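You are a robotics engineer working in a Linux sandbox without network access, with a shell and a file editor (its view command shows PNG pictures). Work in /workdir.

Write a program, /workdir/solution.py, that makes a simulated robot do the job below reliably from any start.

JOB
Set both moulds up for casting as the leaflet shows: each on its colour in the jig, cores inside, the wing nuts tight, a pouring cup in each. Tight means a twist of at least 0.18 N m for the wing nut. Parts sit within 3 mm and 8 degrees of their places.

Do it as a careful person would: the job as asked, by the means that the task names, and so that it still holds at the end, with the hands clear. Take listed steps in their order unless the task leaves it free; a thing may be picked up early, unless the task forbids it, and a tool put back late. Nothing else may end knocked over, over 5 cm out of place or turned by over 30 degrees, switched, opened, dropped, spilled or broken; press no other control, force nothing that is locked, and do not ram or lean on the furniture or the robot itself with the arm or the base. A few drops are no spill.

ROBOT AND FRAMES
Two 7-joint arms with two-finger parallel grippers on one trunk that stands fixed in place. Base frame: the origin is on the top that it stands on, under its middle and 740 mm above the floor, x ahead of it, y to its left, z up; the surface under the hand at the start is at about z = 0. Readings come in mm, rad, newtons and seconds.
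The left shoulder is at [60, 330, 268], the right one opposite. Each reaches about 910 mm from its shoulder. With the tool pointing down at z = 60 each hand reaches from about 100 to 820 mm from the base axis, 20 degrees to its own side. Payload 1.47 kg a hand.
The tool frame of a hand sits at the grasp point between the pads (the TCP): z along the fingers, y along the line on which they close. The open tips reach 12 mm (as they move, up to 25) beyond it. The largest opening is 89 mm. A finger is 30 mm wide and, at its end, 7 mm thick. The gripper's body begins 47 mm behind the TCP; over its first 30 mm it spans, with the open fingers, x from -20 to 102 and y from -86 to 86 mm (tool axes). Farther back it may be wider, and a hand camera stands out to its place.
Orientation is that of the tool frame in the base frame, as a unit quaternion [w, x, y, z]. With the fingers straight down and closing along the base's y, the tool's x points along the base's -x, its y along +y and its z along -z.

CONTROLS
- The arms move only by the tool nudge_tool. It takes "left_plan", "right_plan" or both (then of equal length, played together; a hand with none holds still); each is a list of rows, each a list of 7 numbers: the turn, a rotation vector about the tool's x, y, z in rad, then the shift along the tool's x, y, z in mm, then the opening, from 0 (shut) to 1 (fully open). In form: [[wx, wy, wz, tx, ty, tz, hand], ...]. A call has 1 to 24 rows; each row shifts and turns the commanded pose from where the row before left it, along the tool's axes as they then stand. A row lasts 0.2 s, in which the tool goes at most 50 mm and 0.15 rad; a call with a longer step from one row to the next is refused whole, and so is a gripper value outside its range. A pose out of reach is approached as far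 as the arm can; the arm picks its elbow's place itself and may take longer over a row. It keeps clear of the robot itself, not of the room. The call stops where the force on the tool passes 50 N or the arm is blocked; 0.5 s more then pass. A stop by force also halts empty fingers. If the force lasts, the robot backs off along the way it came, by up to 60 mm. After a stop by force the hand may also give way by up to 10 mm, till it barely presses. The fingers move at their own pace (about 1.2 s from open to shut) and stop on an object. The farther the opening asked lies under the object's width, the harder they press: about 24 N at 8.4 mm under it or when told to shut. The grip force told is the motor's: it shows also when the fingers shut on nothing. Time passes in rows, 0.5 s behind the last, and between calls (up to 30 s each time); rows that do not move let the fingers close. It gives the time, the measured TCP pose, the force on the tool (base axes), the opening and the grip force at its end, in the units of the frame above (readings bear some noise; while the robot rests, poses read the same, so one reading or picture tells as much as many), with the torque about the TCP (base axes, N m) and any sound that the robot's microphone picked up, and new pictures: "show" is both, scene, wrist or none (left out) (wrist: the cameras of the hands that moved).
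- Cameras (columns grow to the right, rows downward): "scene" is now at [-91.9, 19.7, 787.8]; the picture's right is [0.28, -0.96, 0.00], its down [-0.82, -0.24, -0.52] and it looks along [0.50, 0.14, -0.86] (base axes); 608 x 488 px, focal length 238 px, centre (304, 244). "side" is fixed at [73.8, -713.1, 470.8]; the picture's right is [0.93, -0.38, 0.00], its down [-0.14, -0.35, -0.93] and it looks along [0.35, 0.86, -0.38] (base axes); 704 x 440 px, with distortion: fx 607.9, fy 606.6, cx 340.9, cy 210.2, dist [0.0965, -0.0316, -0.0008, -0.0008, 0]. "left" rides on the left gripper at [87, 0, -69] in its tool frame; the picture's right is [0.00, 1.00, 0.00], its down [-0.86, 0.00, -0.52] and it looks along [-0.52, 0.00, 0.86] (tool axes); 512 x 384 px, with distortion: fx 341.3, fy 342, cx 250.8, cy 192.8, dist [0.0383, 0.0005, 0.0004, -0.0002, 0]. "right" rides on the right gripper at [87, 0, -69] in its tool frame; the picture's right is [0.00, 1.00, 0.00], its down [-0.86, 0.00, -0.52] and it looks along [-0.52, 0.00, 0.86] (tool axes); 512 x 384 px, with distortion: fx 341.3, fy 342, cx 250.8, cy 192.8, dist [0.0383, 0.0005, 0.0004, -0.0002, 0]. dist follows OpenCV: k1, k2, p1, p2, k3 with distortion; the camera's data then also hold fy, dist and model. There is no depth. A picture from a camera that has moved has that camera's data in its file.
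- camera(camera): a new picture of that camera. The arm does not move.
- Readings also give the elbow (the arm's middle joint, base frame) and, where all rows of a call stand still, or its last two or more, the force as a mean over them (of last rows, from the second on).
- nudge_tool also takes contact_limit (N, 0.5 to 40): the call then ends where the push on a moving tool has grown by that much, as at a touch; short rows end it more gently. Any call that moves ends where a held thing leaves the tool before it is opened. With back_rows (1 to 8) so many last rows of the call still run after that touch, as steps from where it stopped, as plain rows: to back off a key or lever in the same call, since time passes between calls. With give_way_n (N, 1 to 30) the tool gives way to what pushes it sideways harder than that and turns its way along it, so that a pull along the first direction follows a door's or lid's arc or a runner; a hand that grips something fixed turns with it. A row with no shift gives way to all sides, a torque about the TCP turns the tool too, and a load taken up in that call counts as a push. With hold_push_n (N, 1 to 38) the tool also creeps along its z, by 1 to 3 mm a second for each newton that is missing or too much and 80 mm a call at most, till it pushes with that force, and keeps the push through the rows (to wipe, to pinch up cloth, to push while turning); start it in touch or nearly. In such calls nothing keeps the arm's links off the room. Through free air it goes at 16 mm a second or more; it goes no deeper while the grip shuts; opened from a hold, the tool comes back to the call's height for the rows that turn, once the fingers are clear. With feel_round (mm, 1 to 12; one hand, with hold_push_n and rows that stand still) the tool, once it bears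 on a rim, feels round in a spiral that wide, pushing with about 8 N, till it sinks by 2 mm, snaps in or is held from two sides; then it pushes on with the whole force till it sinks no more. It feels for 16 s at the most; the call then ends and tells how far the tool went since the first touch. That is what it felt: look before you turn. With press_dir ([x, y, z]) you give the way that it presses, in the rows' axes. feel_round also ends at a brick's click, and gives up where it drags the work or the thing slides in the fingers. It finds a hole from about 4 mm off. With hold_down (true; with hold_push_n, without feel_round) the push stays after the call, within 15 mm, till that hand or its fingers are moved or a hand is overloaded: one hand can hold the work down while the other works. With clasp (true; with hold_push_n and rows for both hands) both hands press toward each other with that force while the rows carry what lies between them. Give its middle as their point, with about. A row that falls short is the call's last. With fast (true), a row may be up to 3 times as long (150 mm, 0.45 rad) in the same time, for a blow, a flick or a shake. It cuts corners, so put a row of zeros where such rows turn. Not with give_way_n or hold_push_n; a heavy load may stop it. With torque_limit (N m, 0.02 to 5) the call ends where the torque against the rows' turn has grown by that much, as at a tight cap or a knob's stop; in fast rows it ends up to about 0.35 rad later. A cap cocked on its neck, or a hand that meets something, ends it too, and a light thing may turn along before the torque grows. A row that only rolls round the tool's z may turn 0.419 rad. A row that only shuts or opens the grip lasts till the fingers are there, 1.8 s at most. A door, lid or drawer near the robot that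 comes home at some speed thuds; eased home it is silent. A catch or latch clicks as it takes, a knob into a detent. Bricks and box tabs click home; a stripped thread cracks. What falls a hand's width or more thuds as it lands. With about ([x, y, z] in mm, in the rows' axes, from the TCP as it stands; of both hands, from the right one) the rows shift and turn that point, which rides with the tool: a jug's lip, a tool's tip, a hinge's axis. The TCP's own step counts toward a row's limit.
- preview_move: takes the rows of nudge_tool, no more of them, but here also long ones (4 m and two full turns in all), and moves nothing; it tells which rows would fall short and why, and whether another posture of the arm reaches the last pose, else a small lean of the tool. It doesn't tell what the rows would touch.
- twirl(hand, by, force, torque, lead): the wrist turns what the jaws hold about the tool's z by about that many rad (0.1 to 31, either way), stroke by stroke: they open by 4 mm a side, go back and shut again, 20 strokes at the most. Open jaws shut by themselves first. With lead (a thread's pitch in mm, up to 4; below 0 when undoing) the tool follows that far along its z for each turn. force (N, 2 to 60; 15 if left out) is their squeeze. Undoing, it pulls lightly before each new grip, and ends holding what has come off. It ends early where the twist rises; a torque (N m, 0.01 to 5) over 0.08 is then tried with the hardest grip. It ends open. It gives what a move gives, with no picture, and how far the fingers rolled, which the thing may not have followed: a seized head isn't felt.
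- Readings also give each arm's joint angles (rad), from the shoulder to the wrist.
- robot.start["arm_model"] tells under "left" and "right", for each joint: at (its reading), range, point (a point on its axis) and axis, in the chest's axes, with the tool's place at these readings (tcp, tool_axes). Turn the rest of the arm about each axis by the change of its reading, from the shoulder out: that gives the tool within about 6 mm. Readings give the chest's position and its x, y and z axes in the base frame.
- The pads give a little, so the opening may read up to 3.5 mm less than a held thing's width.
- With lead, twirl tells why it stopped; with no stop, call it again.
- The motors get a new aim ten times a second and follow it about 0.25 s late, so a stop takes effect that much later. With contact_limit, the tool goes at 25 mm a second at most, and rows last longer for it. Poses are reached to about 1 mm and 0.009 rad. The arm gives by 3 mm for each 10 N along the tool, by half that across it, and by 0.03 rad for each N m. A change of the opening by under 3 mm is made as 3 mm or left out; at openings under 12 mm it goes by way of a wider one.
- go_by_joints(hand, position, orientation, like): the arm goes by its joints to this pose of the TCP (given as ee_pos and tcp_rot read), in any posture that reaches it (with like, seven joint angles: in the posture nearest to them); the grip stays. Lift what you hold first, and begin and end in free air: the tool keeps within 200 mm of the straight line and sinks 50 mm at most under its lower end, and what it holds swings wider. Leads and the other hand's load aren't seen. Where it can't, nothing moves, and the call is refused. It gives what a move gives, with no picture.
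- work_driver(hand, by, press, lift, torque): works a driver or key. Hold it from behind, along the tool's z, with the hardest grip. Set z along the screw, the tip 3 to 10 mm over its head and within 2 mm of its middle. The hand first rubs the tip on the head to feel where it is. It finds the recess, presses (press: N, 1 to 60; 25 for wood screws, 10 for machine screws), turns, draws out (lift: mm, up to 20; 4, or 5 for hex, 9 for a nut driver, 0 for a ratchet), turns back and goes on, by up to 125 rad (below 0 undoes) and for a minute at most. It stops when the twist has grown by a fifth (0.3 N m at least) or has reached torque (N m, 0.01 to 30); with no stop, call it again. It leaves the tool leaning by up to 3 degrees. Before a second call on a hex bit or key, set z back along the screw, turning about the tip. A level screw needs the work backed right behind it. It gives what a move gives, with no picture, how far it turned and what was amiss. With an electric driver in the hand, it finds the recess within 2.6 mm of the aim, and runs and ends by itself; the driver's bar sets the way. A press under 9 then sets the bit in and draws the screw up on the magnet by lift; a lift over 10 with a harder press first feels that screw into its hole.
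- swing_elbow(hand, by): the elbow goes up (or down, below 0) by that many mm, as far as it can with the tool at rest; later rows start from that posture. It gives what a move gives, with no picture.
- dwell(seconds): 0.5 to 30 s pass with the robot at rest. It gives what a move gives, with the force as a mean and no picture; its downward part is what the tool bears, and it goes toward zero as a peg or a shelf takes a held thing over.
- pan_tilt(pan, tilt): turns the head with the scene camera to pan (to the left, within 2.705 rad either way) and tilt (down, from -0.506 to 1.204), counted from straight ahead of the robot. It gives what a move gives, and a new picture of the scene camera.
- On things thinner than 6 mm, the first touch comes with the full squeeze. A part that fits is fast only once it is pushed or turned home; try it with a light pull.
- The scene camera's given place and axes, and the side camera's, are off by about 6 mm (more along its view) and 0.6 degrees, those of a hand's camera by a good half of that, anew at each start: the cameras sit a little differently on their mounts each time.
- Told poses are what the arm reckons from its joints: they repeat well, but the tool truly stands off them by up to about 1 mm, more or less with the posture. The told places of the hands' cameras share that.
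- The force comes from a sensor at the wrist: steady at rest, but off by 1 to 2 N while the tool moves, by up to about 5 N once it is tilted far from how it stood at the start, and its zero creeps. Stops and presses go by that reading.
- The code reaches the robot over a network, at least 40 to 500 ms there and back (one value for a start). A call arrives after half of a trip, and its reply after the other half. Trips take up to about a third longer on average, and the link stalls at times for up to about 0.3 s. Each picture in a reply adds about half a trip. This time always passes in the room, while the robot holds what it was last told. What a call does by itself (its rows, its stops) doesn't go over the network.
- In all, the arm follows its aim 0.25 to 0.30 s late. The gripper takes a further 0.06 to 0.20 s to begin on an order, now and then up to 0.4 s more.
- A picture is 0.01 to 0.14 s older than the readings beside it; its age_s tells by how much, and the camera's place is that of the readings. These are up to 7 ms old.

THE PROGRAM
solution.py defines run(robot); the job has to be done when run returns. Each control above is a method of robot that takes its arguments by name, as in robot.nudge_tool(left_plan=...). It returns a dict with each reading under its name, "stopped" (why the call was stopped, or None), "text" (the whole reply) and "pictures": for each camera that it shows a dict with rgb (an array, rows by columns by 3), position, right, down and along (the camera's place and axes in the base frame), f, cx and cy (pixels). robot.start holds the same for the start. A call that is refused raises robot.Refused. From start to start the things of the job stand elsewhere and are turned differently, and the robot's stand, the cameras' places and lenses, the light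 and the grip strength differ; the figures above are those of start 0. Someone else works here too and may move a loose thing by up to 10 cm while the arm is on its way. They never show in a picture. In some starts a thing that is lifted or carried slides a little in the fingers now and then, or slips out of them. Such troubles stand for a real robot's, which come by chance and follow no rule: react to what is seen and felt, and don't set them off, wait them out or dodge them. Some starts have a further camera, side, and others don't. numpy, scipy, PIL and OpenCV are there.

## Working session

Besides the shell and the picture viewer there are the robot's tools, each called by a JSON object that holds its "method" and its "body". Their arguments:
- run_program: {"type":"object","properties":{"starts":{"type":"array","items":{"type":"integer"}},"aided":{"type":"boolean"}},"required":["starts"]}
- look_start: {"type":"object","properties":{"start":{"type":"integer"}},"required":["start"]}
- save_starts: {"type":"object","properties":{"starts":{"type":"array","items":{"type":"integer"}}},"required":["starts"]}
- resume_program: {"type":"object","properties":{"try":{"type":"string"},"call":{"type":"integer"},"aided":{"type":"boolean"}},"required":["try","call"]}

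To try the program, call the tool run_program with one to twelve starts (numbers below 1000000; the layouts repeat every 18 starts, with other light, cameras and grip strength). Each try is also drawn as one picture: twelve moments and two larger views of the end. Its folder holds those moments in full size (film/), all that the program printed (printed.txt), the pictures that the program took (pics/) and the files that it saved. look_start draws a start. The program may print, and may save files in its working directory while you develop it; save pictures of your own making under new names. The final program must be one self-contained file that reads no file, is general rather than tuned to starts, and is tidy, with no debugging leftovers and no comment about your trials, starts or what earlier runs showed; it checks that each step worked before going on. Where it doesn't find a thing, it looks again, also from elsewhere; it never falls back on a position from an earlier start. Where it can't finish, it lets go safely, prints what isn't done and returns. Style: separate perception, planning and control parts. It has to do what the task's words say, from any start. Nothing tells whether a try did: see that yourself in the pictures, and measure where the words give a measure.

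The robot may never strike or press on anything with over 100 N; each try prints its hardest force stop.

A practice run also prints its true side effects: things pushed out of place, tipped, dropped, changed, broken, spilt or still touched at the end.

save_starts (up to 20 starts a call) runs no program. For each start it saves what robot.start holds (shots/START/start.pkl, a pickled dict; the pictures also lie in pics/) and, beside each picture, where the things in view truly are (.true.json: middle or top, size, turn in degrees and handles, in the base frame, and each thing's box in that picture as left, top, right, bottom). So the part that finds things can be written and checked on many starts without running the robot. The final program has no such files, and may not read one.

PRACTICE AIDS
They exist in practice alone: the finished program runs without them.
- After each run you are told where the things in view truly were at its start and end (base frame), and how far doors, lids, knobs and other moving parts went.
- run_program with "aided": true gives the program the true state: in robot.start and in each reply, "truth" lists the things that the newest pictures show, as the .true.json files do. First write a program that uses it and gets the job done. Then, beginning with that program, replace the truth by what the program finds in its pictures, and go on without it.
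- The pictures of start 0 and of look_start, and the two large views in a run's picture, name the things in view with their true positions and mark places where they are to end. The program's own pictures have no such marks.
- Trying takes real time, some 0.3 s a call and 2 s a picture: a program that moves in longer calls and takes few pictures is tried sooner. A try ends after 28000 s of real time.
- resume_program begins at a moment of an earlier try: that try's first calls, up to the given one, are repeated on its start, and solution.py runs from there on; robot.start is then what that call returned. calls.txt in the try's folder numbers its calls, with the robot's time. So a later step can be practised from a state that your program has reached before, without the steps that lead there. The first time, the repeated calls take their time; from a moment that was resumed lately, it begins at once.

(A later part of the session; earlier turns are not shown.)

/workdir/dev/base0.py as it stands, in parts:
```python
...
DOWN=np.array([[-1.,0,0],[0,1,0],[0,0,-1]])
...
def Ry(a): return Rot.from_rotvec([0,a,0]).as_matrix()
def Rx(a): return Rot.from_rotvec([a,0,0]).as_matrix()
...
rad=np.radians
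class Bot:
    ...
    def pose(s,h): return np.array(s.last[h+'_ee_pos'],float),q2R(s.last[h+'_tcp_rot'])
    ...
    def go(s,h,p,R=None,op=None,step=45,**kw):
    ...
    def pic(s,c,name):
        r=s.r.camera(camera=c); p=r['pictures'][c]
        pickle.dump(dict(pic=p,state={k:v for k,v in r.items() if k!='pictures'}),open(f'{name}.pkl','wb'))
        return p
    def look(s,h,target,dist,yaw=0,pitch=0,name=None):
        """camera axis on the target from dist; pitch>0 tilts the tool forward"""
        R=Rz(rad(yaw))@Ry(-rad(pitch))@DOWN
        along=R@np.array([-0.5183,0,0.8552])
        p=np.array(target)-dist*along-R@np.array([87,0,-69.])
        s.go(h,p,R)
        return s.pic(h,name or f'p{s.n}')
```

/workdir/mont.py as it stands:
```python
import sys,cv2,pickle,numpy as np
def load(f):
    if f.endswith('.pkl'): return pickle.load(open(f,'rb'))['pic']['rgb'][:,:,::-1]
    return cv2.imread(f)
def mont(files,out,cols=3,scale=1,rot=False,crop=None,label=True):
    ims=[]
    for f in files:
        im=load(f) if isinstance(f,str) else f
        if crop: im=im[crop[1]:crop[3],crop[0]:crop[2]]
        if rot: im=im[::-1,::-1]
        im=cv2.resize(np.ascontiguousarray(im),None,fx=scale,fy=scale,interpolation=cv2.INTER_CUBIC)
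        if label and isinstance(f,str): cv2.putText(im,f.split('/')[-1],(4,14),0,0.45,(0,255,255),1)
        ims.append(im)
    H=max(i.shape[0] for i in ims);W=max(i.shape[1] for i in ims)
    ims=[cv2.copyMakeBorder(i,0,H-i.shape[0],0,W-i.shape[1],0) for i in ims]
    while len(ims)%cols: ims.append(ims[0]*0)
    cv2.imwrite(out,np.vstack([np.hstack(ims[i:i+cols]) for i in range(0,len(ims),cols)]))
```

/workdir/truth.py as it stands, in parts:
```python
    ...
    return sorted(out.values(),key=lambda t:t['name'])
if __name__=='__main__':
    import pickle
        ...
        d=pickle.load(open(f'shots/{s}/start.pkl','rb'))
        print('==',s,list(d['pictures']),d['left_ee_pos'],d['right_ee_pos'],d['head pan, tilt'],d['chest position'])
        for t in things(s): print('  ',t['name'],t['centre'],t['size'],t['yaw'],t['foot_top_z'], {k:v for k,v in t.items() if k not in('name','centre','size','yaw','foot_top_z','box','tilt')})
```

```bash
cd /workdir; ls runs; cat runs/004_start0/printed.txt | cut -c1-700
```

```text
002_start1
003_start0
004_start0
004_start16
PREV {'stopped': None, 'text': 'every row is in reach', 'every row is in reach': ''}
PREV {'stopped': None, 'text': "left hand would fall short: row 1, 2 (row 1: the arm would meet the robot's body; short by 77.0 mm and 0.0 rad; no clear posture reaches the last pose from here)", 'left hand would fall short': "row 1, 2 (row 1: the arm would meet the robot's body; short by 77.0 mm and 0.0 rad; no clear posture reaches the last pose from here)"}
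PREV {'stopped': None, 'text': 'left hand would fall short: row 1, 2 (row 1: joint 2, 7 at its end (1 is at the shoulder); short by 36.0 mm and 0.262 rad; another posture of the arm reaches the last pose)', 'left hand would fall short': 'row 1, 2 (row 1: joint 2, 7 at its end (1 is at the shoulder); short by 36.0 mm and 0.262 rad; another posture of the arm reaches the last pose)'}
PREV {'stopped': None, 'text': 'every row is in reach', 'every row is in reach': ''}
PREV {'stopped': None, 'text': 'left hand would fall short: row 1 (row 1: the arm would meet the other arm; short by 81.0 mm and 0.0 rad; no clear posture reaches the last pose from here; it does with the tool turned by [-0.524, 0.0, 0.0] rad about the base axes)', 'left hand would fall short': 'row 1 (row 1: the arm would meet the other arm; short by 81.0 mm and 0.0 rad; no clear posture reaches the last pose from here; it does with the tool turned by [-0.524, 0.0, 0.0] rad about the base axes)'}
left go [330 450 330] err [ 1.  -0.5  0.4] [-0.002  0.    -0.004] F [-0.1, -0.1, 0.2] gap 88.8 q [0.983, -1.124, -0.74, 2.231, -0.682, 1.836, -2.74]
right go [320 120 200] err [-0.2 -0.8  0.2] [0. 0. 0.] F [-0.1, -0.8, -0.2] gap 88.8 q [0.794, 0.194, 0.271, 1.892, -0.058, 1.063, -2.054]
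right joints allow a turn about the tool's z of: [5.236, -1.047]
right go [320 120 130] err [-0.1  0.6  0.6] [0. 0. 0.] F [0.5, 0.0, 0.0] gap 88.8 q [0.794, 0.286, 0.271, 1.983, -0.098, 0.885, -2.025]
right go [320 120 130] err [ 0.  -0.1 -0.1] [0.001 0.002 0.004] F [-0.2, -0.1, 0.1] gap 88.8 q [0.897, 0.281, 0.161, 1.984, -0.054, 0.88, -1.005]
right go [320 120 130] err [ 0.4 -0.4  0. ] [-0.003  0.001 -0.002] F [0.2, 0.1, 0.0] gap 88.8 q [1.056, 0.278, -0.009, 1.984, -0.002, 0.88, -0.002]
right go [320 120 130] err [-0.1  0.1 -0.1] [ 0.     0.    -0.002] F [0.0, 0.1, 0.0] gap 88.8 q [1.154, 0.279, -0.113, 1.984, 0.042, 0.88, 1.016]
right go [320 120 130] err [-0.2  0.4 -0.2] [-0.    -0.004 -0.004] F [0.0, -0.2, 0.0] gap 88.8 q [1.255, 0.283, -0.222, 1.986, 0.082, 0.878, 2.033]
right go [320 120 130] err [-0.6  0.9 -0.3] [-0.001  0.002 -0.   ] F [0.0, -0.3, 0.2] gap 88.8 q [1.025, 0.278, 0.026, 1.986, -0.012, 0.876, 0.01]
right go [320 120 200] err [ 0.8 -0.2  0.3] [0.002 0.    0.004] F [-0.2, -0.4, -0.2] gap 88.8 q [0.855, 0.195, 0.206, 1.885, -0.047, 1.066, -2.058]
right go [320 170 110] err [ 0.   0.5 -1.1] [ 0.008  0.002 -0.002] F [-0.5, -0.2, -0.1] gap 88.8 q [0.902, 0.456, 0.216, 1.798, -0.12, 0.908, -1.97]
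right go [320  70 110] err [-0.8 -1.4 -0.2] [-0.006 -0.004 -0.002] F [0.4, -0.5, -0.1] gap 88.8 q [0.773, 0.182, 0.225, 2.192, -0.059, 0.768, -2.107]
right go [270 120 130] err [0.9 0.7 0.2] [0.004 0.004 0.004] F [-0.1, 0.0, -0.2] gap 88.8 q [0.86, 0.223, 0.283, 2.07, -0.079, 0.864, -1.95]
right go [370 120 130] err [-0.9  0.   0.5] [-0.006 -0.002  0.004] F [-0.5, -0.1, 0.0] gap 88.8 q [0.803, 0.356, 0.182, 1.876, -0.077, 0.909, -2.119]
right go [356.2 120.  136.7] err [0.3 0.8 0.2] [ 0.006  0.    -0.   ] F [-0.7, 0.4, 0.3] gap 88.8 q [0.623, 0.621, 0.274, 1.48, 0.236, 1.414, -2.346]
right go [253.9 120.  122.7] err [ 0.  -1.  -0.5] [-0.002 -0.001  0.002] F [0.7, -0.8, -0.3] gap 88.8 q [1.047, 0.161, 0.229, 2.217, -0.562, 0.742, -1.454]
right go [320 120 250] err [0.1 0.3 0.2] [ 0.     0.002 -0.004] F [0.1, 0.2, 0.0] gap 88.8 q [0.845, 0.157, 0.216, 1.789, -0.035, 1.199, -2.072]
right go [ 330 -330  330] err [-1.9  0.8  0.3] [-0.002 -0.004  0.004] F [-0.1, 0.0, 0.0] gap 88.8 q [0.574, -0.799, -0.367, 2.353, -0.26, 1.552, -2.82]
left go [320 120 200] err [-2.2  0.2  0.6] [-0.002 -0.002  0.004] F [-0.1, -0.4, -0.1] gap 88.8 q [1.414, -0.565, -0.661, 2.532, -0.38, 1.103, -2.133]
left joints allow a turn about the tool's z of: [1.571, -6.283]
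left go [320 120 130] err [-0.8  0.2  0.3] [0.004 0.004 0.004] F [-0.1, 0.0, 0.0] gap 88.8 q [1.454, -0.433, -0.785, 2.649, -0.4, 0.848, -2.157]
left go [320 120 130] err [ 0.5 -0.4  0.1] [-0.001  0.002 -0.007] F [0.1, -0.5, 0.2] gap 88.8 q [1.274, -0.368, -0.604, 2.653, -0.283, 0.819, -1.189]
left go [320 120 130] err [-0.8  0.5 -0.8] [0.005 0.001 0.004] F [0.0, -0.2, 0.2] gap 88.8 q [1.068, -0.337, -0.394, 2.665, -0.185, 0.794, -0.225]
left go [320 120 130] err [ 0.5 -0.2 -0.1] [-0.    -0.006 -0.   ] F [0.1, -0.3, -0.1] gap 88.8 q [0.918, -0.316, -0.244, 2.658, -0.099, 0.798, 0.756]
left go [320 120 130] err [0.  0.  0.3] [-0.002 -0.001  0.003] F [-0.1, -0.2, 0.0] gap 88.8 q [0.773, -0.314, -0.098, 2.665, -0.038, 0.789, 1.752]
left go [320 120 130] err [0.  0.  0.6] [ 0.002 -0.001  0.002] F [0.3, -0.7, -0.2] gap 88.8 q [1.07, -0.337, -0.396, 2.66, -0.18, 0.801, -0.23]
left go [320 120 200] err [-0.5  0.5 -0.5] [-0.004 -0.004 -0.006] F [0.0, -0.4, -0.1] gap 88.8 q [1.466, -0.579, -0.707, 2.529, -0.415, 1.112, -2.096]
left go [320 170 110] err [ 0.7 -0.6  0.4] [0.004 0.    0.004] F [0.1, -0.3, -0.2] gap 88.8 q [1.384, -0.545, -0.881, 2.752, -0.564, 0.84, -2.166]
left go [320  70 110] err [ 0.4  0.7 -0.1] [0.002 0.    0.002] F [0.2, -0.4, -0.2] gap 88.8 q [1.679, -0.234, -0.908, 2.571, -0.274, 0.735, -2.152]
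left go [270 120 130] err [-0.7 -1.3 -0.4] [ 0.     0.002 -0.004] F [0.3, -0.5, -0.2] gap 88.8 q [1.496, -0.586, -0.731, 2.756, -0.487, 0.908, -1.965]
left go [370 120 130] err [-0.1  0.1 -0.1] [ 0.     0.    -0.004] F [0.2, -0.6, 0.0] gap 88.8 q [1.6, -0.309, -1.002, 2.52, -0.358, 0.824, -2.265]
left go [356.2 120.  136.7] err [-1.1 -0.4 -0.1] [-0.002  0.    -0.001] F [-0.3, 0.3, -0.5] gap 88.8 q [1.588, 0.342, -1.19, 2.126, 0.483, 1.443, -3.004]
left go [253.9 120.  122.7] err [1.8 0.9 0.5] [ 0.002 -0.001 -0.   ] F [0.5, -0.7, -0.2] gap 88.8 q [1.311, -0.674, -0.389, 2.96, -0.798, 0.775, -1.592]
left go [320 120 250] err [-1.  -0.5  0.2] [0.    0.    0.006] F [-0.1, -0.3, 0.0] gap 88.8 q [1.473, -0.627, -0.653, 2.416, -0.382, 1.269, -2.11]
{'stopped': None, 'time': 77.2, 'left_ee_pos': [319.0, 119.5, 250.2], 'left_tcp_rot': [0.0, 0.003, 1.0, 0.0], 'left_ft_force': [-0.1, -0.3, 0.0], 'left_wrist_torque': [0.03, 0.0, 0.01], 'left_finger_gap': 88.8, 'left_grip_force': 0.1, 'left_joint angles': [1.473, -0.627, -0.653, 2.416, -0.382, 1.269, -2.11], 'left_elbow': [78.0, 470.1, 530.1], 'right_ee_pos': [328.0, -329.4, 330.4], 'right_tcp_rot': [0.002, 0.002, 1.0, -0.001], 'right_ft_force': [-0.1, -0.1, 0.1], 'right_wrist_torque': [0.02, -0.02, -0.01], 'right_finger_gap': 88.8, 'right_grip_force': 0.0, 'right_joint angles': [0.574, -0.799, -0.365, 2.353, -0.26, 1.552, -2.82], 'right_elbow': [-77.9, -441.0, 506.9], "left joints allow a t
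```

```bash
cd /workdir; cat dev/base0.py > solution.py; cat >> solution.py <<'E'
def run(robot):
    b=Bot(robot); h='right'; L=[]
    import io,contextlib
    f=open('log.txt','w')
    with contextlib.redirect_stdout(f):
        b.go('left',[330,450,330],DOWN)
        b.go(h,[320,60,130],DOWN)
        def nud(rows,tag,**kw):
            b.last=robot.nudge_tool(right_plan=rows,**kw); p,R=b.pose(h)
            print(tag,p,np.round(Rot.from_matrix(DOWN.T@R).as_rotvec()*1000),b.last['right_joint angles'],b.last['time'])
        for i in range(3): nud([[0,0,0,0,0,0,1]],'zero')
        for i in range(10): nud([[0,0,0,0.2,0,0,1]],'x+.2')
        for i in range(10): nud([[0,0,0,-0.2,0,0,1]],'x-.2')
        for i in range(6): nud([[0,0,0,0,0.5,0,1]],'y+.5')
        for i in range(6): nud([[0,0,0,0,-0.5,0,1]],'y-.5')
        for i in range(8): nud([[0,0,0,0,0,4,1]],'z+4')
        for i in range(2):
            nud([[0,0,0,0,0,-32,1]],'z-32'); nud([[0,0,0,0,0,32,1]],'z+32')
        nud([[0,0,0,0,0,-32,1]],'z-32')
        nud([[0,0,0,0,0,4,1]]*8,'z+32 slow',contact_limit=5)
        nud([[0,0,0,0,0,-4,1]]*8,'z-32 slow',contact_limit=5)
        nud([[0,0,0,0,0,1,1]]*24,'z+24 slow',contact_limit=5)
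        for i in range(3): nud([[0,0,0,0,0,0,1]]*5,'zero5')
        for i in range(5): nud([[0,0,0.002,0,0,0,1]],'rz')
        for i in range(5): nud([[0,0.002,0,0,0,0,1]],'ry')
        for o in (0.6,0.58,0.3,0.15,0.1,0.05,0):
            b.last=robot.nudge_tool(right_plan=[[0,0,0,0,0,0,o]]); print(o,b.last['right_finger_gap'],b.last['right_grip_force'],b.last['right_ee_pos'],b.last['time'])
    f.close()
E
```

```text
(no output)
```

{"method": "run_program", "body": {"starts": [0]}}

```text
start 0: the program ran to its end; ended at 77 s after 73 calls; force stops 0; side effects: none; picture: runs/005_start0/film.png
truly, at the start (base frame, mm): lower green mould half middle [256.0, 334.0, 22.0], turned -48.0 degrees; upper green mould half middle [204.0, 444.0, 19.0], turned 134.0 degrees; small brass core middle [415.0, 330.0, 19.0], turned -169.0 degrees; small brass core middle [488.0, 400.0, 19.0], turned -24.0 degrees; lower pink mould half middle [264.0, -68.0, 22.0], turned -82.0 degrees; upper pink mould half middle [285.0, -145.0, 19.0], turned -90.0 degrees; large brass core middle [473.0, -65.0, 19.0], turned -32.0 degrees; clamp bar middle [481.0, 84.0, 14.0], turned 85.0 degrees; pouring cup middle [393.0, 459.0, 30.0], turned -25.0 degrees; pouring cup middle [472.0, -231.0, 30.0], turned 106.0 degrees; wing nut middle [285.0, 465.0, 20.0], turned -90.0 degrees; wing nut middle [395.0, -108.0, 20.0], turned 66.0 degrees; casting leaflet middle [630.0, 120.0, 133.0], turned -90.0 degrees; casting jig middle [320.0, 120.0, 44.0], turned -90.0 degrees; black project board middle [345.0, 120.0, 11.0], turned -90.0 degrees
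truly, at the end (base frame, mm): lower green mould half middle [256.0, 334.0, 22.0], turned -48.0 degrees; upper green mould half middle [204.0, 444.0, 19.0], turned 134.0 degrees; small brass core middle [415.0, 330.0, 19.0], turned -169.0 degrees; small brass core middle [488.0, 400.0, 19.0], turned -24.0 degrees; lower pink mould half middle [264.0, -68.0, 22.0], turned -82.0 degrees; upper pink mould half middle [285.0, -145.0, 19.0], turned -90.0 degrees; large brass core middle [473.0, -65.0, 19.0], turned -32.0 degrees; clamp bar middle [481.0, 84.0, 14.0], turned 85.0 degrees; pouring cup middle [393.0, 459.0, 30.0], turned -25.0 degrees; pouring cup middle [472.0, -231.0, 30.0], turned 106.0 degrees; wing nut middle [285.0, 465.0, 20.0], turned -90.0 degrees; wing nut middle [395.0, -108.0, 20.0], turned 66.0 degrees; casting jig middle [320.0, 120.0, 44.0], turned -90.0 degrees; black project board middle [345.0, 120.0, 11.0], turned -90.0 degrees; casting leaflet middle [630.0, 120.0, 133.0], turned -90.0 degrees; blue t-shirt middle [497.0, 673.0, 44.0], its own corners (two of the hem, then the upper outer ends) [[489.0, 767.0, 3.0], [515.0, 663.0, 2.0], [368.0, 754.0, 12.0], [557.0, 742.0, 1.0]], the middle of its top edge [465.0, 563.0, 5.0], 12% lying open
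```

```bash
cd /workdir; cat runs/005_start0/log.txt | cut -c1-140
```

```text
left go [330 450 330] err [ 1.2 -0.5  0.5] [-0.002  0.    -0.004] F [0.1, -0.1, 0.2] gap 88.8 q [0.984, -1.126, -0.74, 2.231, -0.684, 1.838,
right go [320  60 130] err [-0.7  0.   0.4] [0.002 0.    0.   ] F [0.2, -0.1, 0.1] gap 88.8 q [0.752, 0.127, 0.237, 2.192, -0.042, 0.829, -2
zero [320.2  59.6 130. ] [0. 0. 0.] [0.75, 0.127, 0.236, 2.192, -0.04, 0.826, -2.129] 5.1
zero [320.2  59.7 130. ] [0. 0. 0.] [0.75, 0.127, 0.236, 2.192, -0.04, 0.826, -2.131] 6.0
zero [320.2  59.7 130. ] [0. 0. 0.] [0.75, 0.127, 0.236, 2.192, -0.04, 0.826, -2.131] 6.8
x+.2 [320.2  59.7 130. ] [0. 0. 0.] [0.75, 0.127, 0.236, 2.192, -0.04, 0.826, -2.131] 7.7
x+.2 [318.9  59.5 130. ] [0. 0. 0.] [0.75, 0.126, 0.237, 2.196, -0.04, 0.824, -2.129] 8.6
x+.2 [319.   59.4 130. ] [0. 0. 0.] [0.75, 0.126, 0.237, 2.196, -0.04, 0.824, -2.129] 9.4
x+.2 [318.9  59.4 130. ] [0. 0. 0.] [0.75, 0.126, 0.237, 2.196, -0.04, 0.824, -2.129] 10.3
x+.2 [318.9  59.4 130. ] [0. 0. 0.] [0.75, 0.126, 0.237, 2.196, -0.04, 0.824, -2.129] 11.2
x+.2 [318.9  59.4 130. ] [0. 0. 0.] [0.75, 0.126, 0.237, 2.196, -0.04, 0.824, -2.129] 12.0
x+.2 [318.9  59.4 130. ] [0. 0. 0.] [0.75, 0.126, 0.237, 2.196, -0.04, 0.824, -2.129] 12.8
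x+.2 [317.8  60.  129.9] [0. 0. 0.] [0.752, 0.124, 0.239, 2.196, -0.04, 0.824, -2.126] 13.7
x+.2 [317.9  60.  129.9] [0. 0. 0.] [0.752, 0.124, 0.239, 2.196, -0.04, 0.824, -2.126] 14.5
x+.2 [317.9  60.  129.9] [0. 0. 0.] [0.752, 0.124, 0.239, 2.196, -0.04, 0.824, -2.126] 15.4
x-.2 [317.9  60.  129.9] [0. 0. 0.] [0.752, 0.126, 0.239, 2.196, -0.04, 0.824, -2.126] 16.2
x-.2 [317.9  60.  129.9] [0. 0. 0.] [0.752, 0.126, 0.239, 2.196, -0.04, 0.824, -2.126] 17.1
x-.2 [317.9  60.  129.9] [0. 0. 0.] [0.752, 0.126, 0.239, 2.196, -0.04, 0.824, -2.126] 17.9
x-.2 [319.2  59.1 129.7] [0. 0. 0.] [0.75, 0.126, 0.237, 2.196, -0.04, 0.824, -2.129] 18.8
x-.2 [319.   59.3 129.7] [0. 0. 0.] [0.75, 0.126, 0.237, 2.196, -0.04, 0.824, -2.129] 19.6
x-.2 [319.   59.3 129.7] [0. 0. 0.] [0.75, 0.126, 0.237, 2.196, -0.04, 0.824, -2.129] 20.5
x-.2 [319.   59.3 129.7] [0. 0. 0.] [0.75, 0.126, 0.237, 2.196, -0.04, 0.824, -2.129] 21.4
x-.2 [319.   59.3 129.7] [0. 0. 0.] [0.75, 0.126, 0.237, 2.196, -0.04, 0.824, -2.129] 22.2
x-.2 [319.   59.3 129.7] [0. 0. 0.] [0.75, 0.126, 0.237, 2.196, -0.04, 0.824, -2.129] 23.1
x-.2 [320.3  59.7 129.9] [0. 0. 0.] [0.749, 0.127, 0.237, 2.192, -0.04, 0.826, -2.129] 23.9
y+.5 [320.   60.2 129.9] [0. 0. 0.] [0.75, 0.129, 0.237, 2.19, -0.04, 0.826, -2.128] 24.8
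y+.5 [319.8  60.4 129.9] [0. 0. 0.] [0.75, 0.129, 0.237, 2.19, -0.042, 0.826, -2.128] 25.6
y+.5 [319.8  60.4 129.9] [0. 0. 0.] [0.75, 0.129, 0.237, 2.19, -0.042, 0.826, -2.128] 26.5
y+.5 [319.4  61.5 130. ] [0. 0. 0.] [0.752, 0.131, 0.239, 2.189, -0.042, 0.826, -2.126] 27.3
y+.5 [319.5  61.3 129.9] [0. 0. 0.] [0.752, 0.131, 0.237, 2.189, -0.042, 0.826, -2.126] 28.2
y+.5 [320.1  62.8 129.7] [0. 0. 0.] [0.752, 0.136, 0.239, 2.182, -0.044, 0.827, -2.124] 29.0
y-.5 [320.   62.7 129.6] [0. 0. 0.] [0.752, 0.136, 0.239, 2.183, -0.044, 0.827, -2.124] 29.9
y-.5 [319.4  61.4 129.4] [0. 0. 0.] [0.75, 0.131, 0.239, 2.189, -0.042, 0.826, -2.126] 30.7
y-.5 [319.5  61.6 129.6] [0. 0. 0.] [0.752, 0.131, 0.239, 2.189, -0.042, 0.826, -2.126] 31.6
y-.5 [319.9  60.5 129.8] [0. 0. 0.] [0.75, 0.129, 0.237, 2.19, -0.042, 0.824, -2.128] 32.5
y-.5 [319.8  60.6 129.8] [0. 0. 0.] [0.75, 0.129, 0.237, 2.19, -0.042, 0.826, -2.128] 33.3
y-.5 [320.1  59.5 129.5] [0. 0. 0.] [0.749, 0.127, 0.237, 2.194, -0.04, 0.824, -2.129] 34.1
z+4 [320.   59.5 126.2] [0. 0. 0.] [0.749, 0.134, 0.237, 2.197, -0.042, 0.815, -2.128] 35.0
z+4 [319.9  59.8 122.1] [0. 0. 0.] [0.749, 0.141, 0.237, 2.201, -0.045, 0.805, -2.126] 35.9
z+4 [319.4  59.4 117.7] [0. 0. 0.] [0.749, 0.148, 0.237, 2.206, -0.049, 0.792, -2.124] 36.7
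z+4 [320.2  59.6 113.8] [0. 0. 0.] [0.749, 0.157, 0.237, 2.208, -0.052, 0.782, -2.122] 37.6
z+4 [319.3  59.9 109.6] [0. 0. 0.] [0.75, 0.164, 0.237, 2.213, -0.056, 0.77, -2.117] 38.4
z+4 [319.8  59.8 106.3] [0. 0. 0.] [0.75, 0.173, 0.237, 2.215, -0.059, 0.759, -2.117] 39.2
z+4 [319.8  59.8 102.1] [0. 0. 0.] [0.749, 0.18, 0.237, 2.218, -0.061, 0.749, -2.114] 40.1
z+4 [319.5  59.5  97.6] [0. 0. 0.] [0.75, 0.188, 0.237, 2.222, -0.065, 0.738, -2.112] 41.0
z-32 [319.7  59.7 130.7] [-2.  0.  0.] [0.74, 0.126, 0.248, 2.194, -0.042, 0.826, -2.128] 41.8
z+32 [320.2  60.2  98. ] [0. 0. 0.] [0.742, 0.19, 0.244, 2.218, -0.068, 0.738, -2.11] 42.7
z-32 [319.   59.9 130. ] [-2.  0.  0.] [0.733, 0.126, 0.257, 2.196, -0.042, 0.824, -2.126] 43.5
z+32 [319.8  60.2  98.3] [0. 0. 0.] [0.733, 0.19, 0.253, 2.22, -0.07, 0.74, -2.107] 44.4
z-32 [320.   59.4 129.9] [-2.  0.  0.] [0.723, 0.127, 0.264, 2.196, -0.044, 0.824, -2.126] 45.2
z+32 slow [319.7  59.5  98.1] [0. 0. 0.] [0.726, 0.19, 0.262, 2.222, -0.072, 0.738, -2.107] 47.5
z-32 slow [320.   59.7 129.4] [0. 0. 0.] [0.716, 0.129, 0.272, 2.194, -0.047, 0.824, -2.124] 49.7
z+24 slow [319.9  59.4 105.8] [0. 0. 0.] [0.717, 0.175, 0.269, 2.215, -0.066, 0.759, -2.11] 55.2
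zero5 [319.9  59.5 106. ] [0. 0. 0.] [0.717, 0.175, 0.271, 2.215, -0.066, 0.759, -2.11] 56.8
zero5 [320.   59.5 106. ] [0. 0. 0.] [0.717, 0.175, 0.271, 2.215, -0.066, 0.759, -2.11] 58.5
zero5 [320.   59.5 106. ] [0. 0. 0.] [0.717, 0.175, 0.269, 2.215, -0.066, 0.759, -2.11] 60.1
rz [319.9  59.5 106. ] [0. 0. 0.] [0.717, 0.175, 0.271, 2.215, -0.066, 0.759, -2.11] 61.1
rz [320.   59.5 106. ] [0. 0. 0.] [0.717, 0.175, 0.271, 2.215, -0.066, 0.759, -2.11] 61.9
rz [319.9  59.5 106. ] [0. 0. 8.] [0.717, 0.175, 0.269, 2.215, -0.066, 0.759, -2.101] 62.8
rz [320.   59.4 106. ] [0. 0. 8.] [0.717, 0.175, 0.269, 2.215, -0.066, 0.759, -2.101] 63.6
rz [319.9  59.5 106. ] [0. 0. 8.] [0.717, 0.175, 0.269, 2.215, -0.066, 0.759, -2.101] 64.5
ry [320.   59.4 106. ] [0. 0. 8.] [0.717, 0.175, 0.269, 2.215, -0.066, 0.759, -2.101] 65.3
ry [320.   59.5 106. ] [0. 0. 8.] [0.717, 0.175, 0.269, 2.215, -0.066, 0.759, -2.101] 66.2
ry [320.   59.4 106. ] [0. 0. 8.] [0.717, 0.175, 0.269, 2.215, -0.066, 0.759, -2.101] 67.1
ry [320.1  59.5 106. ] [2. 8. 8.] [0.716, 0.178, 0.271, 2.208, -0.059, 0.768, -2.11] 67.9
ry [320.1  59.5 105.9] [2. 8. 8.] [0.716, 0.178, 0.271, 2.208, -0.059, 0.768, -2.108] 68.8
0.6 52.9 0.0 [320.1, 59.5, 105.9] 70.2
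0.58 52.9 0.1 [320.1, 59.5, 105.9] 71.1
0.3 26.9 0.1 [320.1, 59.5, 105.9] 72.3
0.15 12.9 0.0 [320.1, 59.4, 105.8] 73.6
0.1 9.7 0.2 [320.1, 59.4, 105.8] 74.6
0.05 3.7 0.1 [320.1, 59.4, 105.7] 75.7
0 0.0 19.7 [320.1, 59.4, 105.7] 76.5
```

```bash
cd /workdir; cat > dev/vis0.py <<'E'
import numpy as np, cv2, pickle
from scipy.spatial.transform import Rotation as Rot
from scipy.optimize import least_squares
from scipy.ndimage import map_coordinates
def Rz(a): return Rot.from_rotvec([0,0,a]).as_matrix()
class View:
    def __init__(s,pic,corr=np.zeros(6)):
        s.rgb=pic['rgb']; s.pic=pic
        A=np.array([pic['right'],pic['down'],pic['along']],float).T
        u,_,v=np.linalg.svd(A); s.R0=u@v; s.p0=np.array(pic['position'],float)
        s.f=np.array([pic['f'],pic.get('fy',pic['f'])]); s.c=np.array([pic['cx'],pic['cy']]); s.k=np.array(pic.get('dist',np.zeros(5)),float)
        s.set(corr); s.img=cv2.GaussianBlur(s.rgb.astype(np.float32),(0,0),0.7)
    def set(s,c):
        s.p=s.p0+s.R0@c[:3]; s.R=s.R0@Rot.from_rotvec(c[3:6]).as_matrix()
    def proj(s,P):
        X=(np.asarray(P,float)-s.p)@s.R; x=X[...,0]/X[...,2]; y=X[...,1]/X[...,2]
        r=x*x+y*y; k=s.k; g=1+r*(k[0]+r*(k[1]+r*k[4]))
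        return np.stack([x*g+2*k[2]*x*y+k[3]*(r+2*x*x),y*g+k[2]*(r+2*y*y)+2*k[3]*x*y],-1)*s.f+s.c
    def ray(s,uv):
        K=np.array([[s.f[0],0,s.c[0]],[0,s.f[1],s.c[1]],[0,0,1]])
        n=cv2.undistortPoints(np.asarray(uv,float).reshape(-1,1,2),K,s.k).reshape(-1,2)
        return np.c_[n,np.ones(len(n))]@s.R.T
    def plane(s,uv,z):
        d=s.ray(uv); return s.p+d*((z-s.p[2])/d[:,2:3])
    def ortho(s,c,z,half,ppm):
        g=np.arange(-half,half,1/ppm); X,Y=np.meshgrid(-g,-g,indexing='ij')
        uv=s.proj(np.stack([c[0]+X,c[1]+Y,0*X+z],-1)).astype(np.float32)
        return cv2.remap(s.rgb,uv[...,0],uv[...,1],cv2.INTER_CUBIC)
def load(f,corr=np.zeros(6)): return View(pickle.load(open(f,'rb'))['pic'],corr)
def edges(v,P,N,reach,sign=None):
    """N: 3d in-plane outward normal.  returns points found, normals, strength"""
    uv=v.proj(P); 
    T=np.cross(N,[0,0,1.]) if N.shape[1]==3 else None
    t=v.proj(P+0.1*T)-uv; n=np.c_[t[:,1],-t[:,0]]; n/=np.linalg.norm(n,axis=1)[:,None]
    n*=np.sign(((v.proj(P+0.1*N)-uv)*n).sum(1))[:,None]
    o=np.arange(-reach-1,reach+1.01,0.5); S=uv[:,None]+o[None,:,None]*n[:,None]
    pr=np.stack([map_coordinates(v.img[...,c],[S[...,1],S[...,0]],order=3,mode='nearest') for c in range(3)],-1)
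    g=pr[:,2:]-pr[:,:-2]; o=o[1:-1]
    m=np.linalg.norm(g,axis=2) if sign is None else np.maximum(sign*g.sum(2),0)/1.73
    i=np.clip(m.argmax(1),1,len(o)-2); r=np.arange(len(P)); a,b,c=m[r,i-1],m[r,i],m[r,i+1]
    d=o[i]+0.5*np.clip(0.5*(a-c)/np.minimum(a-2*b+c,-1e-6),-1,1)
    H,W=v.rgb.shape[:2]
    ok=(uv[:,0]>4)&(uv[:,0]<W-5)&(uv[:,1]>4)&(uv[:,1]<H-5)
    return uv+d[:,None]*n,n,b*ok
def rect(l,w,step=2.5,inset=3):
    P=[];N=[]
    for s in(1,-1):
        for x in np.arange(-l/2+inset,l/2-inset+.01,step): P.append([x,s*w/2,0]);N.append([0,s,0])
        for y in np.arange(-w/2+inset,w/2-inset+.01,step): P.append([s*l/2,y,0]);N.append([s,0,0])
    return np.array(P,float),np.array(N,float)
def circ(r,n=36):
    a=np.arange(n)*2*np.pi/n; N=np.c_[np.cos(a),np.sin(a),0*a]; return N*r,N
E
cat > t_cal.py <<'E'
import sys; sys.path.insert(0,'dev')
from vis0 import *
np.set_printoptions(precision=3,suppress=True,linewidth=150)
for run in ('004_start0','004_start16'):
  for h in ('right','left'):
    V=[load(f'runs/{run}/{h}_c{k}.pkl') for k in range(12)]
    P0,N0=rect(76,40)
    def model(x):
        # x: jig x,y,z,yaw, L,W,sep
        P=P0*[x[4]/76,x[5]/40,1]
        P=np.vstack([P+[0,x[6],0],P-[0,x[6],0]]); R=Rz(x[3])
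        return P@R.T+x[:3],np.vstack([N0,N0])@R.T
    x=np.r_[320,120,19,0,76,40,36,np.zeros(6),0]
    for reach in (14,8,4,2,2):
        obs=[]
        P,N=model(x)
        for v in V:
            v.set(x[7:13]); obs.append(edges(v,P,N,reach,-1))
        def res(x,split=False):
            P,N=model(x); out=[]
            for v,(q,n,w) in zip(V,obs):
                v.set(x[7:13]); out.append((((v.proj(P)-q)*n).sum(1)+x[13])[w>12])
            return out if split else np.concatenate(out)
        x=least_squares(res,x,loss='cauchy',f_scale=reach/4,x_scale='jac').x
    print(run,h,x[:7],'\n  corr',x[7:10],np.degrees(x[10:13]),'bias',x[13],'\n  med res',np.array([np.median(abs(r)) for r in res(x,True)]))
    for k,(v,(q,n,w)) in enumerate(zip(V,obs)):
        def r1(y):
            P,N=model(np.r_[y,x[4:]]); return (((v.proj(P)-q)*n).sum(1)+x[13])[w>12]
        s=least_squares(r1,x[:4],loss='cauchy',f_scale=0.3,x_scale='jac')
        print('   ',k,s.x[:3]-x[:3],round(np.degrees(s.x[3]),2),round(np.median(abs(s.fun)),2),len(s.fun))
E
python3 t_cal.py
```

```text
004_start0 right [320.313 120.223  23.894   0.001  73.603  39.715  35.881] 
  corr [2.64  2.465 3.763] [0.035 0.068 0.076] bias 0.3258972018676902 
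  med res [0.225 0.183 0.131 0.147 0.072 0.088 0.32  0.214 0.193 0.158 0.679 0.122]
    0 [-0.022  0.164 -0.209] 0.06 0.06 172
    1 [ 0.113 -0.135 -0.054] 0.06 0.04 172
    2 [-0.007  0.05  -0.12 ] 0.07 0.05 172
    3 [-0.019  0.012 -0.259] 0.03 0.07 172
    4 [-0.134  0.007 -0.025] 0.06 0.04 172
    5 [ 0.073 -0.057 -0.176] 0.07 0.07 172
    6 [ 0.075 -0.049  0.266] -0.0 0.11 172
    7 [-0.172 -0.21   0.276] 0.03 0.05 172
    8 [-0.416 -0.085  0.028] -0.0 0.06 172
    9 [ 0.01   0.091 -0.095] 0.06 0.06 128
    10 [ 0.022  0.453 -0.042] 0.03 0.05 172
    11 [-0.238 -0.008  0.255] 0.03 0.05 172
004_start0 left [320.302 119.856  22.935   0.001  73.889  39.787  36.08 ] 
  corr [ 2.359 -0.174  0.864] [-0.335  0.13  -0.281] bias 0.3318611175380195 
  med res [0.114 0.059 0.115 0.153 0.146 0.251 0.137 0.164 0.166 0.23  0.164 0.144]
    0 [-0.056 -0.044  0.031] 0.08 0.11 172
    1 [ 0.005 -0.039  0.085] 0.1 0.05 172
    2 [ 0.033 -0.056 -0.062] 0.09 0.04 172
    3 [-0.197 -0.007 -0.422] 0.1 0.05 172
    4 [-0.447 -0.076 -0.306] 0.08 0.06 172
    5 [ 0.087 -0.262 -0.283] 0.07 0.06 172
    6 [ 0.148  0.002 -0.042] 0.1 0.1 172
    7 [-0.214 -0.131  0.566] 0.08 0.1 172
    8 [-0.241  0.092  0.108] 0.01 0.08 172
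    9 [-0.012  0.13   0.044] 0.05 0.07 132
    10 [ 0.043 -0.003 -0.306] -0.09 0.1 172
    11 [-0.154  0.044  0.213] 0.04 0.09 172
004_start16 right [320.658 119.785  23.87   -0.001  73.997  40.037  35.992] 
  corr [3.576 1.393 0.942] [-0.03   0.268 -0.235] bias 0.07981506678162927 
  med res [0.161 0.07  0.103 0.088 0.139 0.26  0.123 0.114 0.097 0.116 0.122 0.125]
    0 [ 0.054  0.118 -0.068] -0.05 0.06 172
    1 [ 0.042  0.023 -0.021] -0.08 0.06 172
    2 [-0.159 -0.082 -0.226] -0.04 0.05 172
    3 [-0.09  -0.012 -0.073] -0.05 0.08 172
    4 [ 0.071  0.036 -0.204] -0.06 0.06 172
    5 [ 0.13  -0.227 -0.017] -0.13 0.07 172
    6 [-0.152 -0.039  0.011] -0.08 0.07 172
    7 [-0.064 -0.064  0.271] -0.05 0.08 172
    8 [-0.163  0.023  0.102] -0.01 0.06 172
    9 [ 0.178 -0.029  0.097] -0.01 0.07 131
    10 [-0.032 -0.023 -0.398] -0.14 0.05 172
    11 [-0.348  0.132  0.246] 0.03 0.06 172
004_start16 left [319.822 120.973  23.037  -0.004  73.864  39.961  35.924] 
  corr [-0.169 -2.396  8.453] [-0.527 -0.038  0.229] bias 0.17751255836531235 
  med res [0.437 0.075 0.126 0.169 0.11  0.117 0.141 0.213 0.117 0.106 0.333 0.097]
    0 [ 0.172 -0.189  0.343] -0.16 0.08 172
    1 [-0.019 -0.005 -0.002] -0.18 0.08 172
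    2 [-0.03   0.069 -0.298] -0.23 0.06 172
    3 [-0.207  0.063 -0.34 ] -0.22 0.09 172
    4 [-0.013 -0.123 -0.245] -0.2 0.06 172
    5 [-0.015  0.051  0.302] -0.2 0.08 172
    6 [-0.221  0.086  0.13 ] -0.12 0.06 172
    7 [-0.122  0.095  0.052] -0.21 0.07 172
    8 [-0.193  0.062  0.089] -0.19 0.06 172
    9 [ 0.066 -0.017  0.097] -0.2 0.06 125
    10 [ 0.012 -0.271  0.272] -0.18 0.08 172
    11 [-0.074  0.073  0.098] -0.23 0.06 172
```

```bash
cd /workdir; cat > t_geo.py <<'E'
import sys; sys.path.insert(0,'dev')
from vis0 import *
from mont import mont
np.set_printoptions(precision=2,suppress=True,linewidth=150)
CR=np.r_[2.64,2.465,3.763,np.radians([0.035,0.068,0.076])]; CL=np.r_[2.359,-0.174,0.864,np.radians([-0.335,0.13,-0.281])]
def L(n,left=False): return load(f'runs/003_start0/{n}.pkl',CL if left else CR)
def fitc(V,x,free=(0,1,2,3),reaches=(4,2,1.5),sign=None,tag=''):
    x=np.array(x,float); P0,N=circ(1,48); free=list(free)
    for reach in reaches:
        obs=[edges(v,P0*x[3]+x[:3],N,reach,sign) for v in V]
        def res(y):
            z=x.copy(); z[free]=y
            return np.concatenate([((v.proj(P0*z[3]+z[:3])-q)*n).sum(1)[w>4] for v,(q,n,w) in zip(V,obs)])
        s=least_squares(res,x[free],loss='cauchy',f_scale=reach/5); x[free]=s.x
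    print(tag,x,'res',round(np.median(abs(s.fun)),2),len(s.fun)); return x
def grid(im,half,ppm,tag):
    im=np.ascontiguousarray(im[:,:,::-1]); n=im.shape[0]
    im=(255*(im/255.)**0.6).astype(np.uint8)
    for k in range(-half,half+1,5):
        p=int((k+half)*ppm); l=12 if k%10==0 else 6
        cv2.line(im,(p,0),(p,l),(0,255,255));cv2.line(im,(0,p),(l,p),(0,255,255))
    cv2.putText(im,tag,(15,28),0,0.5,(0,255,255)); return im
if __name__=='__main__':
    V=[load(f'runs/004_start0/right_c{k}.pkl',CR) for k in (0,2,3,5,6,8,10,11)]
    fitc(V,[320.3,210.2,80.9,3.3],tag='stud+'); fitc(V,[320.3,30.2,80.9,3.3],tag='stud-')
    V=[L('lp_top'),L('lp_1'),L('up_top')]
    c=fitc(V,[264,-68,29.9,12.5],tag='lp cavity')
    fitc([L('lp_top'),L('lp_1'),L('up_top')],[285,-145,29.9,6],tag='up sprue')
    fitc([L('wn_top'),L('wn_1')],[395,-108,20,7.5],tag='nut outer'); fitc([L('wn_top'),L('wn_1')],[395,-108,20,4],tag='nut bore')
    fitc([L('cup_top'),L('cup_1')],[472,-231,51,16],tag='cup outer',sign=-1);fitc([L('cup_top'),L('cup_1')],[472,-231,51,14.3],tag='cup inner',sign=1)
    ims=[grid(L('jigtop').ortho([320,156],23.9,50,6),50,6,'jig z23'),grid(L('jig2').ortho([320,156],23.9,50,6),50,6,'jig z23'),
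      grid(L('lp_top').ortho([264,-68],29.9,50,6),50,6,'lp'),grid(L('lg_top',1).ortho([256,334],29,50,6),50,6,'lg'),
      grid(L('wn_top').ortho([395,-108],25,25,12),25,12,'wn'),grid(L('bar',1).ortho([481,84],19,100,3),100,3,'bar')]
    mont(ims,'m1.png',3)
E
python3 t_geo.py
```

```text
stud+ [320.22 209.98  80.27   3.03] res 0.35 270
stud- [320.25  30.54  80.02   3.07] res 0.32 255
lp cavity [264.23 -67.6   29.37  12.21] res 0.1 144
up sprue [ 285.21 -144.38   29.2     5.79] res 0.26 144
nut outer [ 395.07 -107.79   20.9     7.62] res 0.08 96
nut bore [ 395.09 -107.81   20.87    4.09] res 0.07 96
cup outer [ 472.2  -230.51   50.84   15.99] res 0.17 96
cup inner [ 472.21 -230.57   50.56   14.27] res 0.18 96
```

View /workdir/m1.png

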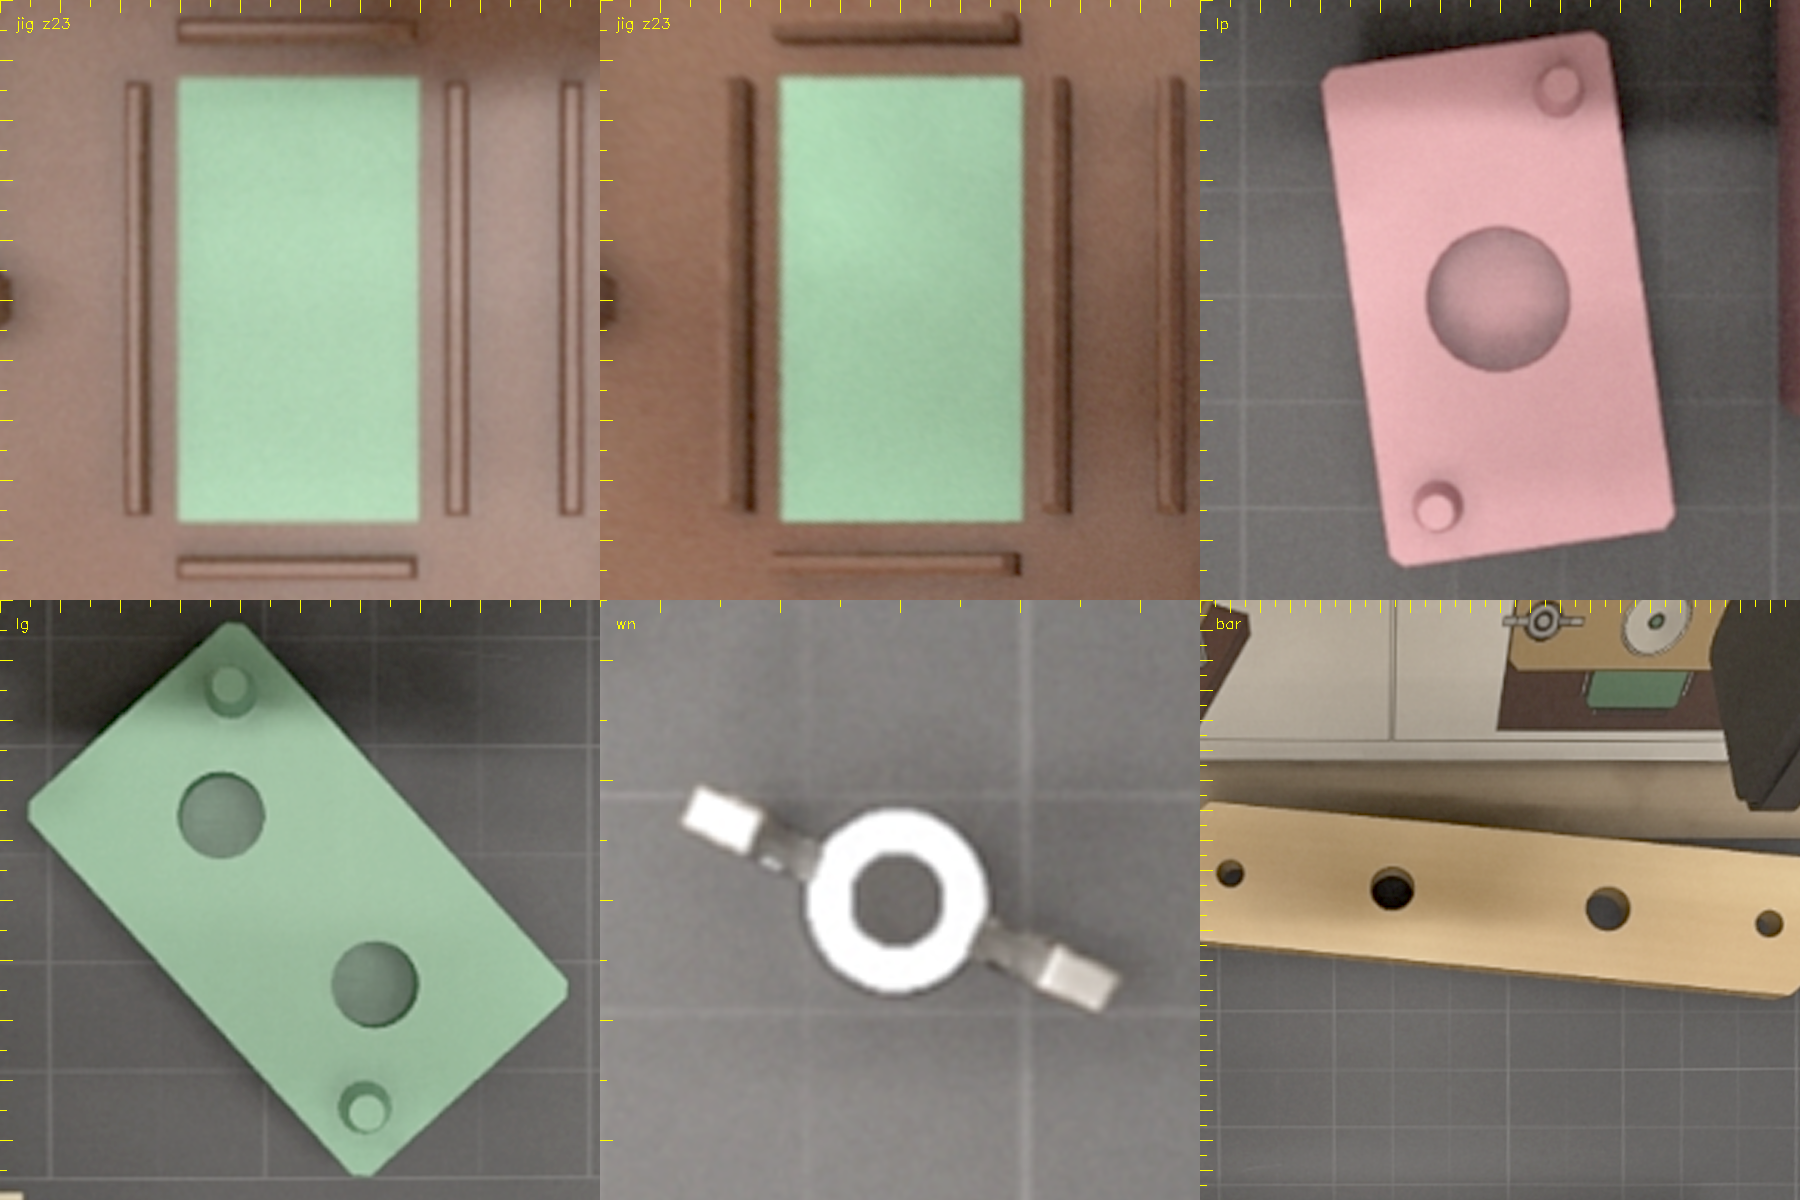

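```bash
cd /workdir; cat dev/base0.py > solution.py; cat >> solution.py <<'E'
def run(robot):
    import contextlib
    b=Bot(robot); h='right'
    f=open('log.txt','w')
    with contextlib.redirect_stdout(f):
        b.go('left',[330,330,300],DOWN)
        def grip(o):
            b.open[h]=o; b.last=robot.nudge_tool(right_plan=[[0,0,0,0,0,0,o]]); print('grip',b.last['right_finger_gap'],b.last['right_grip_force'],b.last['right_ft_force'])
        for name,xy,yaw,z,w in (('core',(473,-65),0,9+9+25,24),('up',(285.2,-144.5),0,9+8+23,48),('nut',(395.1,-107.8),66,9+3+25,16),('cup',(472.2,-230.5),0,38+24.5,32)):
            R=Rz(rad(yaw))@DOWN
            b.go(h,[*xy,130],R,op=(w+16)/89); grip((w+16)/89); b.pic(h,name+'_hover')
            b.go(h,[*xy,z],R,step=15); grip(0)
            b.go(h,[*xy,z+30],R,step=15); b.pic(h,name+'_held')
            b.go(h,[*xy,200],R)
            Rh=Rx(rad(90))@DOWN
            b.go(h,[330,-20,200],Rh)
            T=np.array([330,15,200.])
            b.look('left',T,140,0,-31,name+'_side0') if name=='core' else None
            b.look('left',T+[0,5,0],150,-70,35,name+'_under')
            b.go('left',[330,250,300],DOWN)
            b.go(h,[330,-20,200],Ry(rad(90))@Rh)
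            b.look('left',T,150,0,-31,name+'_side1')
            b.go('left',[330,330,300],DOWN)
            b.go(h,[*xy,200],R); b.go(h,[*xy,z+10],R); b.go(h,[*xy,z],R,step=5,contact_limit=4); grip((w+16)/89); b.go(h,[*xy,130],R)
    f.close()
E
```

```text
(no output)
```

{"method": "run_program", "body": {"starts": [0]}}

```text
start 0: the program ran to its end; ended at 149 s after 87 calls; force stops 0; side effects: none; picture: runs/006_start0/film.png
truly, at the start (base frame, mm): lower green mould half middle [256.0, 334.0, 22.0], turned -48.0 degrees; upper green mould half middle [204.0, 444.0, 19.0], turned 134.0 degrees; small brass core middle [415.0, 330.0, 19.0], turned -169.0 degrees; small brass core middle [488.0, 400.0, 19.0], turned -24.0 degrees; lower pink mould half middle [264.0, -68.0, 22.0], turned -82.0 degrees; upper pink mould half middle [285.0, -145.0, 19.0], turned -90.0 degrees; large brass core middle [473.0, -65.0, 19.0], turned -32.0 degrees; clamp bar middle [481.0, 84.0, 14.0], turned 85.0 degrees; pouring cup middle [393.0, 459.0, 30.0], turned -25.0 degrees; pouring cup middle [472.0, -231.0, 30.0], turned 106.0 degrees; wing nut middle [285.0, 465.0, 20.0], turned -90.0 degrees; wing nut middle [395.0, -108.0, 20.0], turned 66.0 degrees; casting leaflet middle [630.0, 120.0, 133.0], turned -90.0 degrees; casting jig middle [320.0, 120.0, 44.0], turned -90.0 degrees; black project board middle [345.0, 120.0, 11.0], turned -90.0 degrees
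truly, at the end (base frame, mm): lower green mould half middle [256.0, 334.0, 22.0], turned -48.0 degrees; upper green mould half middle [204.0, 444.0, 19.0], turned 134.0 degrees; small brass core middle [415.0, 330.0, 19.0], turned -169.0 degrees; small brass core middle [488.0, 400.0, 19.0], turned -24.0 degrees; lower pink mould half middle [264.0, -68.0, 22.0], turned -82.0 degrees; upper pink mould half middle [287.0, -144.0, 19.0], turned -90.0 degrees; large brass core middle [421.0, -50.0, 19.0], turned -29.0 degrees; clamp bar middle [481.0, 84.0, 14.0], turned 85.0 degrees; pouring cup middle [393.0, 459.0, 30.0], turned -25.0 degrees; pouring cup middle [472.0, -230.0, 30.0], turned 106.0 degrees; wing nut middle [285.0, 465.0, 20.0], turned -90.0 degrees; wing nut middle [395.0, -108.0, 20.0], turned 66.0 degrees; casting jig middle [320.0, 120.0, 44.0], turned -90.0 degrees; black project board middle [345.0, 120.0, 11.0], turned -90.0 degrees; casting leaflet middle [630.0, 120.0, 133.0], turned -90.0 degrees
```

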